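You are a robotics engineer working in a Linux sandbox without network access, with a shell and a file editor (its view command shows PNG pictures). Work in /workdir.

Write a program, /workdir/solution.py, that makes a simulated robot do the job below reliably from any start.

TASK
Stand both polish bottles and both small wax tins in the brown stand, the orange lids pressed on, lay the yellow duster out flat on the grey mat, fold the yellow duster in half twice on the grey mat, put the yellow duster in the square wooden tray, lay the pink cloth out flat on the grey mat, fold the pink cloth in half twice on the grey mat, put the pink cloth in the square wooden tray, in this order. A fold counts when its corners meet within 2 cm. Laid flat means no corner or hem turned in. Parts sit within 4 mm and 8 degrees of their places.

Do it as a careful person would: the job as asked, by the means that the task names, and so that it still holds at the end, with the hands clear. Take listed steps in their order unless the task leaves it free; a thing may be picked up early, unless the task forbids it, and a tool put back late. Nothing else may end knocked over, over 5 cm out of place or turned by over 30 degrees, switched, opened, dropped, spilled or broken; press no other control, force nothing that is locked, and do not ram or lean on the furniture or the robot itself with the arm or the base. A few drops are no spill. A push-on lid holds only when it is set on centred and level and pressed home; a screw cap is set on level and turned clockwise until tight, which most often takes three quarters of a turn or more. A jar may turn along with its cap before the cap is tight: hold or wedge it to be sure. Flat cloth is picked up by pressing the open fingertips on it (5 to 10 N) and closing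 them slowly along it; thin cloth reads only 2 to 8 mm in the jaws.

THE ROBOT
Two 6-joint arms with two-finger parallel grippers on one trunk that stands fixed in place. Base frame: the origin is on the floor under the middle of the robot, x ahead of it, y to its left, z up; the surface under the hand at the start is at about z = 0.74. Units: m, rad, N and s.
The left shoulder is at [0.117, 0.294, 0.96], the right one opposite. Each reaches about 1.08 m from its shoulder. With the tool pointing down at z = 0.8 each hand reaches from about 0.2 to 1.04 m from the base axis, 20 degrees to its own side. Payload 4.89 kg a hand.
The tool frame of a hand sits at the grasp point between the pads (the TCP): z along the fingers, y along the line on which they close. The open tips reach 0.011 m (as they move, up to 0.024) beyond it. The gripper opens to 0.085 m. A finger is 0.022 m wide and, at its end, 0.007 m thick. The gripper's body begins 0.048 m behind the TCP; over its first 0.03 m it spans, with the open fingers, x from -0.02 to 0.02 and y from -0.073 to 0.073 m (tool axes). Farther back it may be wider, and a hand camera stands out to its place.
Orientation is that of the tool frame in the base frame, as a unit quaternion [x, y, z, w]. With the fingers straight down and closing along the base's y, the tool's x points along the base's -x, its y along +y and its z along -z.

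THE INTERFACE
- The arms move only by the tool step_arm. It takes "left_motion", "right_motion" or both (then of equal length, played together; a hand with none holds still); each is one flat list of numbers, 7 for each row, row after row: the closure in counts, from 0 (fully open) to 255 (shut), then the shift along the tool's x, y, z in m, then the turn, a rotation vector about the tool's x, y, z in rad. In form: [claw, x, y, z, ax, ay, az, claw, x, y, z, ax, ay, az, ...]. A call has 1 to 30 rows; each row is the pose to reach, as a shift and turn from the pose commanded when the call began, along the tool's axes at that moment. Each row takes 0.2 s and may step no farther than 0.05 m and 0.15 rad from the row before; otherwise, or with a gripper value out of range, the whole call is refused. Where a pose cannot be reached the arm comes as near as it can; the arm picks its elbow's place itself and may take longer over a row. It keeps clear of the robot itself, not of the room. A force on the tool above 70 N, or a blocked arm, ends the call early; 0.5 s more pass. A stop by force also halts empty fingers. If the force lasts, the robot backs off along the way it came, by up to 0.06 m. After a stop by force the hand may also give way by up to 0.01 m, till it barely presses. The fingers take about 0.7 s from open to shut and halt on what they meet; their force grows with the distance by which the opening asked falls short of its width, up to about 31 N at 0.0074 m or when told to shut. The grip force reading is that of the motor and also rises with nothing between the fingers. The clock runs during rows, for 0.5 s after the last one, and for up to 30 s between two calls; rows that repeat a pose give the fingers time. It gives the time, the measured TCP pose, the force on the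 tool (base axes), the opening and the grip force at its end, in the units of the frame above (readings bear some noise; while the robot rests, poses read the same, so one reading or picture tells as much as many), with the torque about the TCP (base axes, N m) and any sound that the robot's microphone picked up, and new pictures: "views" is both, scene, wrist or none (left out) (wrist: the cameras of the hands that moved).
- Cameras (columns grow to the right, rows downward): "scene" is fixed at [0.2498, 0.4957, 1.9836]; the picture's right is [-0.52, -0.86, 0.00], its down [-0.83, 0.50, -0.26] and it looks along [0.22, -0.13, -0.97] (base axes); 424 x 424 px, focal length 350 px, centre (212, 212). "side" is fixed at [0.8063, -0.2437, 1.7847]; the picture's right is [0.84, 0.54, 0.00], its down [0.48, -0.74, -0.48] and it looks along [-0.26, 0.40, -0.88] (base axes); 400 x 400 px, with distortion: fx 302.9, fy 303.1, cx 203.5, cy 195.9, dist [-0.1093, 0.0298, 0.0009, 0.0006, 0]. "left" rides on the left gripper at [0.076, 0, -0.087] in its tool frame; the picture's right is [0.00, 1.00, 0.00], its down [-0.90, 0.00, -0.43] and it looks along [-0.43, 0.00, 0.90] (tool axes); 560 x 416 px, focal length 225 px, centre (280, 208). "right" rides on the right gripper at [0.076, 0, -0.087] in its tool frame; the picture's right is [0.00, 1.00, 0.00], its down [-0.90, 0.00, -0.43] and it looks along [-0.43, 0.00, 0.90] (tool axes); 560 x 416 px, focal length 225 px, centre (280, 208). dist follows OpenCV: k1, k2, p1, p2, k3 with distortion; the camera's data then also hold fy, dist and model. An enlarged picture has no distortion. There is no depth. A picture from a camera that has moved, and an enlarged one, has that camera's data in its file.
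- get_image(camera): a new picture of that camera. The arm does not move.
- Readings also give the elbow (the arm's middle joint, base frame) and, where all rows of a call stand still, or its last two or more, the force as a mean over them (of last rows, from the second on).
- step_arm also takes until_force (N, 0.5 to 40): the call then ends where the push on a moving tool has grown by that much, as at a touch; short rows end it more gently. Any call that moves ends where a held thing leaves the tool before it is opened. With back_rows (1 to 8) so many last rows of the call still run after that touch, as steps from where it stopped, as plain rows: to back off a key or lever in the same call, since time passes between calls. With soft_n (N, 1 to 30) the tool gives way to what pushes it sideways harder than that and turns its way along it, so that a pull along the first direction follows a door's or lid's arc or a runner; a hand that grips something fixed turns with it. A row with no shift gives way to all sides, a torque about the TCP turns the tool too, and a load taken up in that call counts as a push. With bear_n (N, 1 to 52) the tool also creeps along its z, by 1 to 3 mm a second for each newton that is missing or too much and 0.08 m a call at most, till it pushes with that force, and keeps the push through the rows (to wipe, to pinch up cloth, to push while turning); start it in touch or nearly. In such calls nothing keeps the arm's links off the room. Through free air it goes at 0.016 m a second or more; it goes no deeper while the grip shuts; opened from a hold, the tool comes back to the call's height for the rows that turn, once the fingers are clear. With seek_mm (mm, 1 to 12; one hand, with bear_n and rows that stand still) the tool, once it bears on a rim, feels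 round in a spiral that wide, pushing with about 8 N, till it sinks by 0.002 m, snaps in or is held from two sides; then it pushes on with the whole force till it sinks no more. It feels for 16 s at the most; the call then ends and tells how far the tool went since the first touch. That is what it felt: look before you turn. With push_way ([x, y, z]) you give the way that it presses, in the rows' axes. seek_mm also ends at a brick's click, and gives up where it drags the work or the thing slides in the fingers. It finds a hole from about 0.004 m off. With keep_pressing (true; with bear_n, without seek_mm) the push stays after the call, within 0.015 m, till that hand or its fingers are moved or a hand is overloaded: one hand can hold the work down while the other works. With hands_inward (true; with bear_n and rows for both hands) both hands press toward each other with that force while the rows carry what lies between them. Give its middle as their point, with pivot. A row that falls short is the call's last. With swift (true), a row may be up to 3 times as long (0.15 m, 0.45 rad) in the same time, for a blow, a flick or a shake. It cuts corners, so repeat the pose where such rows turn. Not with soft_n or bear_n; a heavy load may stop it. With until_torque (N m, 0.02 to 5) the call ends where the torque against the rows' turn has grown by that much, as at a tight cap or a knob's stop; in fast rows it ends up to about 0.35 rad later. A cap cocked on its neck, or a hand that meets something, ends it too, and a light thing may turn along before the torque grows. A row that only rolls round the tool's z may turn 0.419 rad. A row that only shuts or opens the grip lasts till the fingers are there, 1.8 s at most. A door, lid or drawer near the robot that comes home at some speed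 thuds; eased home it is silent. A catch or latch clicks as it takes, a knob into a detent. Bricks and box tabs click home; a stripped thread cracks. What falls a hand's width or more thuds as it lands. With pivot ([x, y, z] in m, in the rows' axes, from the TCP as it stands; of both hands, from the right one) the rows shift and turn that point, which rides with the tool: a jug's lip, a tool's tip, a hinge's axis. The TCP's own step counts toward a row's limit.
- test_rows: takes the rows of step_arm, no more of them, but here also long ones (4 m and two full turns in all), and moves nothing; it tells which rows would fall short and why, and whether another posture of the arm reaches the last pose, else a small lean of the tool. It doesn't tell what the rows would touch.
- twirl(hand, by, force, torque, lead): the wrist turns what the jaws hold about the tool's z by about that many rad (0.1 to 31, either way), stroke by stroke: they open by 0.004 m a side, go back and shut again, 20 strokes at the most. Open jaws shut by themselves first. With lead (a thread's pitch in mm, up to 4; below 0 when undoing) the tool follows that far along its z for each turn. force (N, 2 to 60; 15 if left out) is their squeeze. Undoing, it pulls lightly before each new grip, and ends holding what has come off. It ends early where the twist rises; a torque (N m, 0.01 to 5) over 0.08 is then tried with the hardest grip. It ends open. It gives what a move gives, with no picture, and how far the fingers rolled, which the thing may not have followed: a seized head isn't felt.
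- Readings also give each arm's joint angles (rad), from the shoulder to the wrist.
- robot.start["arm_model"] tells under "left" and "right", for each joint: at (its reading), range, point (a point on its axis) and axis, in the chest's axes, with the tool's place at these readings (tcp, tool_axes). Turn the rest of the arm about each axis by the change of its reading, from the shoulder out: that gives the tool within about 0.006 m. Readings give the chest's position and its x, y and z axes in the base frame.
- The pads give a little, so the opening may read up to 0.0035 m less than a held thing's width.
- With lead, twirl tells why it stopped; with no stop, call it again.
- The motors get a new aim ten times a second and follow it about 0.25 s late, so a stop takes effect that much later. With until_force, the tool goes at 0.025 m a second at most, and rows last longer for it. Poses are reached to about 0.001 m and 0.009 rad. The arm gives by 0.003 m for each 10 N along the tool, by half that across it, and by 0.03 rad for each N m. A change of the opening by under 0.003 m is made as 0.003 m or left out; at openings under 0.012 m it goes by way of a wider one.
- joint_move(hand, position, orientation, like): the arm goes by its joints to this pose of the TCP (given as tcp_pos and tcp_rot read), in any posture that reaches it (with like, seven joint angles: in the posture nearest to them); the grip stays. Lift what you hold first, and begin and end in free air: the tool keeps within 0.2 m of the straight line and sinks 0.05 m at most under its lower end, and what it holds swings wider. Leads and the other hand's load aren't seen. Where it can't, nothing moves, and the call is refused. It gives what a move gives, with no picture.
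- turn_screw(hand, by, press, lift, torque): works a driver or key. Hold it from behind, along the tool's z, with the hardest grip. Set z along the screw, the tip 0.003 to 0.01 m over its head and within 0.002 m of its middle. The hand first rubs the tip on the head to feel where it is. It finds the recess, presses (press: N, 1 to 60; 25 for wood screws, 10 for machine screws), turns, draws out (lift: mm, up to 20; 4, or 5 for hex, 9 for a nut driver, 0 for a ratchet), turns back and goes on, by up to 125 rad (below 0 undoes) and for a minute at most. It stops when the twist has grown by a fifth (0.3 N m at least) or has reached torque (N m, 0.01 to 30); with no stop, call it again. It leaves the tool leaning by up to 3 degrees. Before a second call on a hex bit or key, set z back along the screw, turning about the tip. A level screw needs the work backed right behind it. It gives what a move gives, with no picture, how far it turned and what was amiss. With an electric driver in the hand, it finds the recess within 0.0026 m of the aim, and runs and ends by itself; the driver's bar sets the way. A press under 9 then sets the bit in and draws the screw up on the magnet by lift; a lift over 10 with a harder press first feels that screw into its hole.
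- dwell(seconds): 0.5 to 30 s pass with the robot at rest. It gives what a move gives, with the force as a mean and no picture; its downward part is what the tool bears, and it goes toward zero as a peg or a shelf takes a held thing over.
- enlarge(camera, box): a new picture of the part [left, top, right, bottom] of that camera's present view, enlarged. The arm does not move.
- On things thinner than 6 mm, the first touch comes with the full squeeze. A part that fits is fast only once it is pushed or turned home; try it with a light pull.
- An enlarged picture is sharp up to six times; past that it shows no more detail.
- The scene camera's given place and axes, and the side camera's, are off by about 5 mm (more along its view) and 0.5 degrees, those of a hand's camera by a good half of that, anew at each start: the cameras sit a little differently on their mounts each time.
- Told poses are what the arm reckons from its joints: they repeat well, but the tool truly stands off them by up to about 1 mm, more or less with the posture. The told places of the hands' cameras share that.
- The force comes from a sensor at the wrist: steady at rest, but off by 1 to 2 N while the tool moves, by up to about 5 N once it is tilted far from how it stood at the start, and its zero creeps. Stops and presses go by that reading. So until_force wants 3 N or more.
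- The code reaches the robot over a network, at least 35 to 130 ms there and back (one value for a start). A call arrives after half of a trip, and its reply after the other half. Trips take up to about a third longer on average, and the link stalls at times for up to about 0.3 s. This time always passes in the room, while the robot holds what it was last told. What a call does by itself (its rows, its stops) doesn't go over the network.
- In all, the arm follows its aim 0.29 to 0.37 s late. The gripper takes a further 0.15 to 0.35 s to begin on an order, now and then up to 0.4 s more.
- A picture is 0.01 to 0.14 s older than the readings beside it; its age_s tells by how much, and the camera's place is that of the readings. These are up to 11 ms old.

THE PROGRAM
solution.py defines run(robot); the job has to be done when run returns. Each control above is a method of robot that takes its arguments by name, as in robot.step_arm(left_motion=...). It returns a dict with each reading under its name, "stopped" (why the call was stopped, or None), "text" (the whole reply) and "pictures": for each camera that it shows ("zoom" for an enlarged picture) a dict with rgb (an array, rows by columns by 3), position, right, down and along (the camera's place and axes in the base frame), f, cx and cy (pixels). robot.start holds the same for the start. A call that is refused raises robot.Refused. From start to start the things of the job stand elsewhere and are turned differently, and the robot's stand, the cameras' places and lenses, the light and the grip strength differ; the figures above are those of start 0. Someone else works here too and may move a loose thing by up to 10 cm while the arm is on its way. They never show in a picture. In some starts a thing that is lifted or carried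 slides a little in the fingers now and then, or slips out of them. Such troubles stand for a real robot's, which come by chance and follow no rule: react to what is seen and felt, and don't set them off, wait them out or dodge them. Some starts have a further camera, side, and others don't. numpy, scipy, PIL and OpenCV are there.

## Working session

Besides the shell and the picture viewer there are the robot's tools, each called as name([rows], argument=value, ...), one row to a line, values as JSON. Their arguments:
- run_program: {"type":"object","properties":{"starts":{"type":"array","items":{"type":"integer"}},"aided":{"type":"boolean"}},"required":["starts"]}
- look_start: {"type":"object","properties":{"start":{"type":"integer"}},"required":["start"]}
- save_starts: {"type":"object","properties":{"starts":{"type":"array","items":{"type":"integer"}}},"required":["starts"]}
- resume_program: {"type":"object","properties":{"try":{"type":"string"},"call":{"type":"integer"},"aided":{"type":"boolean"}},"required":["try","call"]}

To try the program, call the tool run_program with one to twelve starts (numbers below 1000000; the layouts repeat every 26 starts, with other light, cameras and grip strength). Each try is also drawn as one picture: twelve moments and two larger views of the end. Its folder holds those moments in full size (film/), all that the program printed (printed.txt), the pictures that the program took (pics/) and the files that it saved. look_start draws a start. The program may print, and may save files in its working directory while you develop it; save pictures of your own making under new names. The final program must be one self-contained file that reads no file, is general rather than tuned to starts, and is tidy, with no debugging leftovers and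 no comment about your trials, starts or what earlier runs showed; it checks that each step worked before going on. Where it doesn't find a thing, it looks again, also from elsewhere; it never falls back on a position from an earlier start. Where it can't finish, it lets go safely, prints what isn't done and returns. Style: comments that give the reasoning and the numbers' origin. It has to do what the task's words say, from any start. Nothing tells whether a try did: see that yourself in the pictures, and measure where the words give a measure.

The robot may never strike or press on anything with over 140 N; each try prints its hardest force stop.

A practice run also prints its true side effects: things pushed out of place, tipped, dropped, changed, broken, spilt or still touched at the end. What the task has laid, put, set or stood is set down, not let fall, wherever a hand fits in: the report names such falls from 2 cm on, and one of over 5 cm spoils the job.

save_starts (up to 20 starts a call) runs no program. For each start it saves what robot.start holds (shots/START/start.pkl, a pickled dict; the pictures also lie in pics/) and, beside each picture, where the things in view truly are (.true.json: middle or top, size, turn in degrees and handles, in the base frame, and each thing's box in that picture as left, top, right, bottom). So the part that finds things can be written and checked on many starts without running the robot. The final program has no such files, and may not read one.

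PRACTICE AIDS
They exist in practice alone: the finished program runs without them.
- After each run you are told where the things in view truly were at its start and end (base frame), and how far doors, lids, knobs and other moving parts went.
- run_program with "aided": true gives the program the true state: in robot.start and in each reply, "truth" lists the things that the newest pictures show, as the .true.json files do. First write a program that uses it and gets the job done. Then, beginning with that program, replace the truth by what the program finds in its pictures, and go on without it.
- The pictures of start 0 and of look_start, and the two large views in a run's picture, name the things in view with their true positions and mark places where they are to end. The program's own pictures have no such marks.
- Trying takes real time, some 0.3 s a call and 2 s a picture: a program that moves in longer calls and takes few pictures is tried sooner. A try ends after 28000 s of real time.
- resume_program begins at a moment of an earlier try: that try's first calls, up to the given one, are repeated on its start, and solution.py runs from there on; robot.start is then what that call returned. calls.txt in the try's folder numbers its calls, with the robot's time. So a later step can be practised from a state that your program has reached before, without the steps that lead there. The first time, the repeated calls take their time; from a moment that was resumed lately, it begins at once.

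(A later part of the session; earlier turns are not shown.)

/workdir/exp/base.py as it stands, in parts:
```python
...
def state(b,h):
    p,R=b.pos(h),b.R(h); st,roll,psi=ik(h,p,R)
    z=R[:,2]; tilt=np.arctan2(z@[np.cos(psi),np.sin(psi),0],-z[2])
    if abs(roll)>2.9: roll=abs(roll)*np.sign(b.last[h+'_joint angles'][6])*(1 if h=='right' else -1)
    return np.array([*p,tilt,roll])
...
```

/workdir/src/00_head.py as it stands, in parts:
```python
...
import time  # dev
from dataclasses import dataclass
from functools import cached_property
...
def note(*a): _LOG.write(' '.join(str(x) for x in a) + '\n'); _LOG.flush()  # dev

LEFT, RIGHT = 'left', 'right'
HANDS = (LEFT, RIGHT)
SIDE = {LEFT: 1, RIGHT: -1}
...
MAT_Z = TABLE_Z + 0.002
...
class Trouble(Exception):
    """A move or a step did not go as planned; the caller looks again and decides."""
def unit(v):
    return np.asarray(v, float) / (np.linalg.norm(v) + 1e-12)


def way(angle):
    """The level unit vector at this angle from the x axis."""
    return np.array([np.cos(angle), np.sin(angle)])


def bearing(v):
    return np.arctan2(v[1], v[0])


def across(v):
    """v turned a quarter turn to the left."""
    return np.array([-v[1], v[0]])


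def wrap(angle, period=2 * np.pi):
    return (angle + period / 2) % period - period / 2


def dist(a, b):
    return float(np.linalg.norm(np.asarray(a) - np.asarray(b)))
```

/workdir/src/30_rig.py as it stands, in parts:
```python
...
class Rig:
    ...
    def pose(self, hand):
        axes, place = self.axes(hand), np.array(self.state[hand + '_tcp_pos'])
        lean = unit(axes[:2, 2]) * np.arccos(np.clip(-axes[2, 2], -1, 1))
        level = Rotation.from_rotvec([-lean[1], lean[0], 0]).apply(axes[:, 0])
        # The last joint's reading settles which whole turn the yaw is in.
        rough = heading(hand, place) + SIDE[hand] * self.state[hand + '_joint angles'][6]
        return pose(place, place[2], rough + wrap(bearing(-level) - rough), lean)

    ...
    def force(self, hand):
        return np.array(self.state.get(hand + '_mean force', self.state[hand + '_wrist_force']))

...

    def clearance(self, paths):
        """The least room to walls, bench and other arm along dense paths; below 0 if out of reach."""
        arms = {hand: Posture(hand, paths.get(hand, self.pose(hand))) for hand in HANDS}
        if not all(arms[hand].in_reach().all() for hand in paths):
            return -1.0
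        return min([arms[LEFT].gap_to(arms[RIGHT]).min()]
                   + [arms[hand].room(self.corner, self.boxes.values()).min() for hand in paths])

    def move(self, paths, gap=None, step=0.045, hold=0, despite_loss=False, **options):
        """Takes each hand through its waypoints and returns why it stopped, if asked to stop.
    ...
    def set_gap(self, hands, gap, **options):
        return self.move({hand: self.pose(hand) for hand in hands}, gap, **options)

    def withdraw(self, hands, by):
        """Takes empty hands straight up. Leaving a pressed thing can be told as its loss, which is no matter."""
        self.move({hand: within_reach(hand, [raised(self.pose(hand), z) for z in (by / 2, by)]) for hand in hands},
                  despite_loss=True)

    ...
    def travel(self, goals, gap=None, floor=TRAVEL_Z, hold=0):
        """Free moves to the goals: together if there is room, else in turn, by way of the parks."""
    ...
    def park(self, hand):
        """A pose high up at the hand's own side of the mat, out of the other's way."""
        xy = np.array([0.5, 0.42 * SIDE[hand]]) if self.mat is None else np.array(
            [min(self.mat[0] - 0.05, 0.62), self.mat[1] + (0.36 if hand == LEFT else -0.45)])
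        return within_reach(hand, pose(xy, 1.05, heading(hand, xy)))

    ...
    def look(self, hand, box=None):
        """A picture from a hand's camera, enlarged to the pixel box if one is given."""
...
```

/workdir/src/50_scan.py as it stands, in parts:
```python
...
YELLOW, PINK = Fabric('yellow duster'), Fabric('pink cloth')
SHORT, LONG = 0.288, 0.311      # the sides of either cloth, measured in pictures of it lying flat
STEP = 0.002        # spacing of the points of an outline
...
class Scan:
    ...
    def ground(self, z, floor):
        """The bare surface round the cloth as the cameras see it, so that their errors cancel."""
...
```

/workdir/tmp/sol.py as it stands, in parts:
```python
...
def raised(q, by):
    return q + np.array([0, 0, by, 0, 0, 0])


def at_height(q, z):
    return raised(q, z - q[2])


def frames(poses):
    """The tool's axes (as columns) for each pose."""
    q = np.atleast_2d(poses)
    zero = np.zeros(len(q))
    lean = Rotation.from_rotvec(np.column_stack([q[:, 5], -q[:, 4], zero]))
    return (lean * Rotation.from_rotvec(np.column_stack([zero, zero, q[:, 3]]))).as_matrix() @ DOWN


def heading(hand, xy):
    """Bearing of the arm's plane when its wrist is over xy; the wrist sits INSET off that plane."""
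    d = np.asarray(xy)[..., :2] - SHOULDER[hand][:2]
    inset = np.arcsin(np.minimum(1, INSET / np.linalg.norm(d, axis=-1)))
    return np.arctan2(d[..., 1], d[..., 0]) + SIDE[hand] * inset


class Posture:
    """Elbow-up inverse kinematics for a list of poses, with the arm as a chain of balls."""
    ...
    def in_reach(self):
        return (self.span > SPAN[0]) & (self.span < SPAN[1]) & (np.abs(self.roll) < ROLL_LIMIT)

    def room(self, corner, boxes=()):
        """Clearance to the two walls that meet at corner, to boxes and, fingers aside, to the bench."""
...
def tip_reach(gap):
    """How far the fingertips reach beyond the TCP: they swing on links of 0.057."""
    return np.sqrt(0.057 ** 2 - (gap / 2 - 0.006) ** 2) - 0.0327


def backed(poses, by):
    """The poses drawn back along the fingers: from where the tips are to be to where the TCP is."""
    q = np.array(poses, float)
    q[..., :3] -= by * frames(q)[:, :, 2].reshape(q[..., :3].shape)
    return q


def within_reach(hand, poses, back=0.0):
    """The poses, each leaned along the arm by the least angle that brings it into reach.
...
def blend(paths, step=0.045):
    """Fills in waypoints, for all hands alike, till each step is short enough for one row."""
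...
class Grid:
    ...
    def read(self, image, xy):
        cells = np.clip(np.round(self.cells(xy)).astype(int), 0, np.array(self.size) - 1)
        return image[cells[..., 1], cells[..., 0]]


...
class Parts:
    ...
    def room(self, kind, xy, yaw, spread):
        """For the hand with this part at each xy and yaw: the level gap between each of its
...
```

```bash
cd /workdir && sed -i 's/^SHORT, LONG = 0.288, 0.311 /SHORT, LONG = 0.292, 0.313 /' src/50_scan.py && cat > src/55_hands.py <<'E'


# ---------------------------------------------------------------------------------------------
# Moves with cloth. Their poses give the fingertips: their middle, and their lowest edge's height.
# ---------------------------------------------------------------------------------------------
TIPS = tip_reach(0.0)
LAYER = 0.0013          # what one layer of cloth adds to the reading of the jaws
EMPTY = 0.0011          # shut on nothing they read less than this
BLADE = 0.029           # pushed at its edge, the cloth stands up in the jaws from about this far in
RELEASE_Z = 0.016       # let go this high, a fingertip meets the standing hem with some leverage
V = dict(clamp=True, deep=0.032)  # dev


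@dataclass
class Grip:
    """A pinch: the middle of the open jaws, and the line of closing, which points into the cloth."""
    xy: np.ndarray
    inward: np.ndarray
    gap: float
    slide: float = 0.0      # the hand moves inward by this much as it shuts
    tilt: float = 0.0       # it leans so that the outer finger is the lower

    @property
    def held(self):
        return self.xy + self.slide * self.inward


def edge_grip(edge, inward, depth=BLADE, layers=1):
    """The inner finger pins the cloth while the outer one sweeps in over the mat from 7 mm off the
    edge. That stands all layers up between the pads; a pinch from above would take the top one only."""
    gap = depth + 0.007
    if layers == 1 and not V['clamp']: return Grip(edge + (depth - gap / 2) * inward, inward, gap)  # dev
    return Grip(edge + (depth - gap / 2) * inward, inward, gap, gap / 2, layers * LAYER / gap)


def sole(poses, gap):
    """How far the lowest edge of leaning fingertips lies under their middle."""
    return np.abs(frames(poses)[:, 2, :2]) @ [0.011, gap / 2 + 0.007]


def shifted(poses, xy):
    return np.asarray(poses) + np.r_[xy, 0, 0, 0, 0]


def lay_curve(length, drag):
    """(ground covered, height) for laying down a cloth that hangs this long and dragging it on.

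    The hands move on faster than they sink at first, so that the lower edge trails and is not
    run over, and end with a level pull that draws out the slack.
    """
    return np.array([[0, length + 0.02], [0.3 * length, 0.88 * length],
                     [length + 0.4 * drag, RELEASE_Z + 0.012], [length + drag, RELEASE_Z]])


@dataclass
class Plan:
    """A move with cloth for one hand or two: from the pinches up, and then down to the release."""
    grips: dict
    starts: dict
    up: dict
    down: dict
    pull: np.ndarray        # the way that the hands go at the end
    floor: float = MAT_Z

    def whole(self):
        """All its poses, from a place over and beside the pinches on."""
        return {hand: [*self.approach(hand), self.starts[hand], *self.up[hand], *self.down[hand]] for hand in self.starts}

    def approach(self, hand):
        outward = self.starts[hand][:2] - np.mean([q[:2] for q in self.starts.values()], axis=0)
        aside = unit(outward) * np.clip(0.13 - np.linalg.norm(outward), 0, 0.05)
        return shifted(raised(self.starts[hand], 0.11), aside), raised(self.starts[hand], 0.05)


class Hands:
    """Plans such moves and carries them out."""

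    def __init__(self, rig):
        self.rig = rig
        self.chance = np.random.default_rng(0)      # varies near-equal choices, so no dead end repeats

    # ----- planning

    def pinch_poses(self, hand, grip, turn=0.0, lean=(0, 0)):
        """The fingertips' poses for a grip, either way round. They lean as near as they can to
        lean, but only about the line of closing, so that both tips stay on the ground."""
        neutral = heading(hand, grip.xy) - turn / 2
        first = neutral + wrap(bearing(grip.inward) - np.pi / 2 - neutral, np.pi)
        found = []
        for yaw in (first, first - np.pi * np.sign(first - neutral + 1e-9)):
            leans = way(yaw) @ lean + np.array([0, 1, -1, 2, -2, 3, -3, 4, -4, 5, -5]) * 0.11
            poses = np.array([pose(grip.xy, MAT_Z, yaw, by * way(yaw) + grip.tilt * grip.inward)
                              for by in leans if abs(by) < 0.6])
            arms = [Posture(hand, backed(q, TIPS))
                    for q in (poses, raised(poses, 0.05), shifted(poses, grip.held - grip.xy))]
            good = np.all([arm.in_reach() for arm in arms], axis=0)
            good &= arms[0].room(self.rig.corner, self.rig.boxes.values()) > 0.006
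            found += list(poses[good][:1])
        return found

    def tool_paths(self, paths, step, gap=None):
        """Dense paths of the TCPs for waypoints of the fingertips."""
        dense = {hand: within_reach(hand, path, TIPS) for hand, path in blend(paths, step).items()}
        for hand, path in dense.items():
            path[:, 2] += sole(path, self.rig.opening[hand] if gap is None else gap)
        return dense

    def strain(self, plan):
        """What speaks against a plan: lean, wrist roll, or no room at all."""
        dense = self.tool_paths(plan.whole(), 0.09, 0.0)
        if self.rig.clearance(dense, {hand: self.rig.park(hand) for hand in HANDS}) < 0.006:
            return np.inf
        return sum(np.linalg.norm(path[:, 4:], axis=1).max() + 0.1 * np.abs(Posture(hand, path).roll).max()
                   for hand, path in dense.items())

    def easiest(self, options):
        """Of (handicap, plan) pairs the plan with the least handicap and strain, or None."""
        ranked = []
        for handicap, plan in options:
            least = sum(np.linalg.norm(q[4:]) + 0.1 * max(abs(heading(hand, p) - p[3]) for p in (q, plan.down[hand][-1]))
                        for hand, q in plan.starts.items())
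            handicap += 0.05 * self.chance.normal()
            ranked.append((handicap + least, handicap, plan))
        best = (np.inf, None)
        for bound, handicap, plan in sorted(ranked, key=lambda option: option[0])[:60]:
            if bound < best[0]:
                best = min(best, (handicap + self.strain(plan), plan), key=lambda option: option[0])
        note('  plans', len(ranked), round(best[0], 2))  # dev
        return best[1]

    def hangs(self, grips, length, width, line, pull, drag, floor=MAT_Z):
        """Ways to lift a cloth by the grips (given by hand), let it hang this long over line and
        lay it down along pull. Two hands end up abreast, width apart."""
        middle = np.mean([grip.held for grip in grips.values()], axis=0)
        if len(grips) == 2:
            now = bearing(grips[LEFT].held - grips[RIGHT].held)
            turns = [wrap(bearing(then) - now) for then in (across(pull), -across(pull))
                     if min(np.sin(now), then[1]) > -0.75]      # else the arms would cross
        else:
            now, turns = 0, [wrap(bearing(pull) - bearing(grip.inward), np.pi) for grip in grips.values()]
        pair = len(grips) - 1
        for turn, apart in itertools.product(turns, (0, 0.2, 0.35)[:1 + 2 * pair]):
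            ways = [self.pinch_poses(hand, grip, turn, -apart * SIDE[hand] * way(now)) for hand, grip in grips.items()]
            for starts in itertools.product(*ways) if abs(turn) < 2.0 else ():
                plan = Plan(grips, dict(zip(grips, starts)), {}, {}, pull, floor)
                for hand, start in plan.starts.items():
                    yaw = start[3] + turn - wrap(start[3] + turn - bearing(across(pull)), np.pi)
                    plan.up[hand] = []
                    for t in np.linspace(0, 1, 5):
                        out = pair * SIDE[hand] * way(now + t * turn)
                        xy = middle + t * (line - middle) + dist(grips[hand].held, middle) * out
                        z = MAT_Z + (length + 0.06 if t else 0.7 * length + 0.03)
                        plan.up[hand].append(pose(xy, z, start[3] + t * (yaw - start[3]), -apart * out))
                    plan.down[hand] = [pose(line + run * pull + width / 2 * out, floor + z, yaw, -apart * out)
                                       for run, z in lay_curve(length, drag)]
                yield 0.15 * abs(turn) + apart, plan

    def folds(self, grips, targets, turn, floor):
        """Ways to carry the grips over to their targets. On a roof-shaped path the raised part
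        hangs straight down and so does not pull at the part that stays."""
        middle = np.mean([grip.held for grip in grips.values()], axis=0)
        pull = unit(np.mean(list(targets.values()), axis=0) - middle)
        for apart in (0, 0.2, 0.3, 0.4)[:3 * len(grips) - 2]:
            ways = [self.pinch_poses(hand, grip, 0, -apart * unit(grip.held - middle)) for hand, grip in grips.items()]
            for starts in itertools.product(*ways):
                plan = Plan(grips, dict(zip(grips, starts)), {}, {}, pull, floor)
                for hand, start in plan.starts.items():
                    here, there = grips[hand].held, targets[hand]
                    path = [pose(here + t * (there - here), MAT_Z + z * dist(here, there) + 0.015, start[3] + t * turn,
                                 -apart * unit(here - middle)) for t, z in ((0.15, 0.17), (0.42, 0.40), (0.58, 0.38), (0.9, 0.1))]
                    plan.up[hand], plan.down[hand] = path, [pose(there, floor + RELEASE_Z, start[3] + turn, path[-1][4:])]
                yield apart, plan

    # ----- acting

    def tips(self, hand):
        q = self.rig.pose(hand)
        return raised(backed(q, -TIPS), -sole(q, self.rig.opening[hand])[0])

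    def go(self, paths, step=0.04, **options):
        """Moves the fingertips on from where they are. A cloth that slips out is not chased: the
        move ends as planned, over the mat, and the next look shows what has become of it."""
        paths = {hand: [self.tips(hand), *np.atleast_2d(path)] for hand, path in paths.items()}
        return self.rig.move(self.tool_paths(paths, step), step=0.049, despite_loss=True, **options)

    def hover(self, plan, gap):
        rig, hands = self.rig, list(plan.starts)
        goals = {hand: rig.park(hand) for hand in HANDS}
        goals.update({hand: within_reach(hand, plan.approach(hand)[0], TIPS) for hand in hands})
        rig.travel(goals, gap, floor=0.88)
        self.go({hand: plan.approach(hand)[1] for hand in hands})

    def press(self, poses, force):
        """Comes down on the cloth gently and bears on it."""
        rig = self.rig
        self.go({hand: raised(q, -0.004) for hand, q in poses.items()}, 0.005, until_force=4)
        if any(self.tips(hand)[2] > MAT_Z + 0.024 for hand in poses):
            raise Trouble('the fingers have met something above the cloth')
        rig.move({hand: rig.pose(hand) for hand in poses}, hold=2, bear_n=force)

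    def pinch(self, plan, force=6):
        """Presses the open fingertips down, shuts them slowly and checks the catch a little higher."""
        rig = self.rig
        gap = max(grip.gap for grip in plan.grips.values())
        self.hover(plan, gap)
        self.press(plan.starts, force)
        note('  bear', rig.state['time'], [(self.tips(h)[2].round(4), rig.force(h)[2]) for h in plan.starts])  # dev
        shares = np.linspace(0, 1, int(gap / 0.004) + 1)[1:]
        if not any(g.slide for g in plan.grips.values()): shares = shares[[len(shares) // 3, 2 * len(shares) // 3, -1]]  # dev
        rig.move({hand: [np.r_[shifted(rig.pose(hand), t * (grip.held - grip.xy)), (1 - t) * gap] for t in shares]
                  for hand, grip in plan.grips.items()}, bear_n=force)
        note('  shut', rig.state['time'], [(self.tips(h)[2].round(4), round(dist(self.tips(h)[:2], g.held), 4), rig.force(h)[2], rig.gap(h)) for h, g in plan.grips.items()])  # dev
        self.go({hand: [raised(self.tips(hand), z) for z in (0.004, 0.008, 0.012, 0.025)] for hand in plan.starts})
        note('  lifted', rig.state['time'], [(rig.gap(h), rig.state[h + '_grip_force']) for h in plan.starts])  # dev
        self.peek(plan)  # dev
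        if any(rig.gap(hand) < EMPTY for hand in plan.starts):
            self.go({hand: at_height(self.tips(hand), MAT_Z + RELEASE_Z) for hand in plan.starts})
            raise Trouble('a pinch caught nothing')

    def peek(self, plan):  # dev
        if V.get('peek'): self.rig.look(list(plan.starts)[0], [130, 100, 430, 330])  # dev

    def stretch(self, plan):
        """Draws the hands apart till the cloth between them is taut, and fits the way down to that."""
        self.go({hand: at_height(plan.down[hand][0], self.tips(hand)[2]) for hand in HANDS}, 0.003, until_force=3)
        line = self.tips(LEFT)[:2] - self.tips(RIGHT)[:2]
        narrower = dist(plan.down[LEFT][0][:2], plan.down[RIGHT][0][:2]) - np.linalg.norm(line) + 0.003
        note('  stretch', self.rig.state['time'], np.linalg.norm(line), narrower, [(self.rig.force(h), self.rig.gap(h)) for h in HANDS])  # dev
        for hand in HANDS:
            plan.down[hand] = shifted(plan.down[hand], -SIDE[hand] * narrower / 2 * unit(line))

    def carry_out(self, plan, stretch=False, iron=True):
        """Returns whether all hands held on to the end."""
        rig, hands = self.rig, list(plan.starts)
        self.pinch(plan)
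        if stretch:
            self.go(plan.up)
            self.stretch(plan)
            self.go(plan.down, 0.035)
        else:
            self.go({hand: [*plan.up[hand], *plan.down[hand]] for hand in hands}, 0.03)
        held = all(rig.gap(hand) >= EMPTY for hand in hands)
        note('  laid', rig.state['time'], [rig.gap(h) for h in hands])  # dev
        self.peek(plan)  # dev
        gap = max(grip.gap for grip in plan.grips.values())
        rig.set_gap(hands, gap)
        if iron:
            # The hem keeps the bend that it had in the jaws; the rear finger lays it over and presses it.
            strokes = ((0, RELEASE_Z - 0.003), (0.010, 0.008), (0.015, 0.004), (0.015, -0.006))
            self.go({hand: [at_height(shifted(self.tips(hand), (gap / 2 + run) * plan.pull), plan.floor + z)
                            for run, z in strokes] for hand in hands}, 0.005, until_force=4)
            note('  ironed', rig.state['time'], [self.tips(h)[2].round(4) for h in hands])  # dev
            self.peek(plan)  # dev
        rig.withdraw(hands, 0.09)
        return held

    def let_go(self, safe):
        """After trouble: brings what may hang from the hands down toward a safe place, and leaves."""
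        rig = self.rig
        shut = [hand for hand in HANDS if rig.opening[hand] < 0.01 and rig.gap(hand) >= EMPTY]
        if shut and min(self.tips(hand)[2] for hand in shut) > MAT_Z + 0.04:
            to_safe = safe - np.mean([self.tips(hand)[:2] for hand in shut], axis=0)
            for share in (1, 0.5, 0):
                over = {hand: shifted(self.tips(hand), share * to_safe) for hand in shut}
                paths = {hand: [self.tips(hand), q, at_height(q, MAT_Z + 0.03)] for hand, q in over.items()}
                if rig.clearance(self.tool_paths(paths, 0.04)) > -0.005:
                    with suppress(Trouble):
                        self.go({hand: path[1:] for hand, path in paths.items()})
                    break
        for hand in HANDS:
            with suppress(Trouble):
                if rig.opening[hand] < 0.03:
                    rig.set_gap([hand], 0.04, despite_loss=True)
            with suppress(Trouble):
                if rig.pose(hand)[2] < 0.85:
                    rig.withdraw([hand], 0.09)
E
python3 - <<'E'
p='/workdir/src/00_head.py'; s=open(p).read()
s=s.replace("from dataclasses","from contextlib import suppress\nfrom dataclasses")
open(p,'w').write(s)
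p='/workdir/src/30_rig.py'; s=open(p).read()
s=s.replace('''    def clearance(self, paths):
        """The least room to walls, bench and other arm along dense paths; below 0 if out of reach."""
        arms = {hand: Posture(hand, paths.get(hand, self.pose(hand))) for hand in HANDS}
''','''    def clearance(self, paths, resting=None):
        """The least room to walls, bench and other arm along dense paths; below 0 if out of reach.
        A hand with no path stays where it is, or at its resting pose if one is given."""
        poses = {**(resting or {hand: self.pose(hand) for hand in HANDS}), **paths}
        arms = {hand: Posture(hand, poses[hand]) for hand in HANDS}
''')
s=s.replace('''        return within_reach(hand, pose(xy, 1.05, heading(hand, xy)))''','''        return within_reach(hand, pose(xy, 1.05, heading(hand, xy)))''')
open(p,'w').write(s)
E
```

```text
(no output)
```

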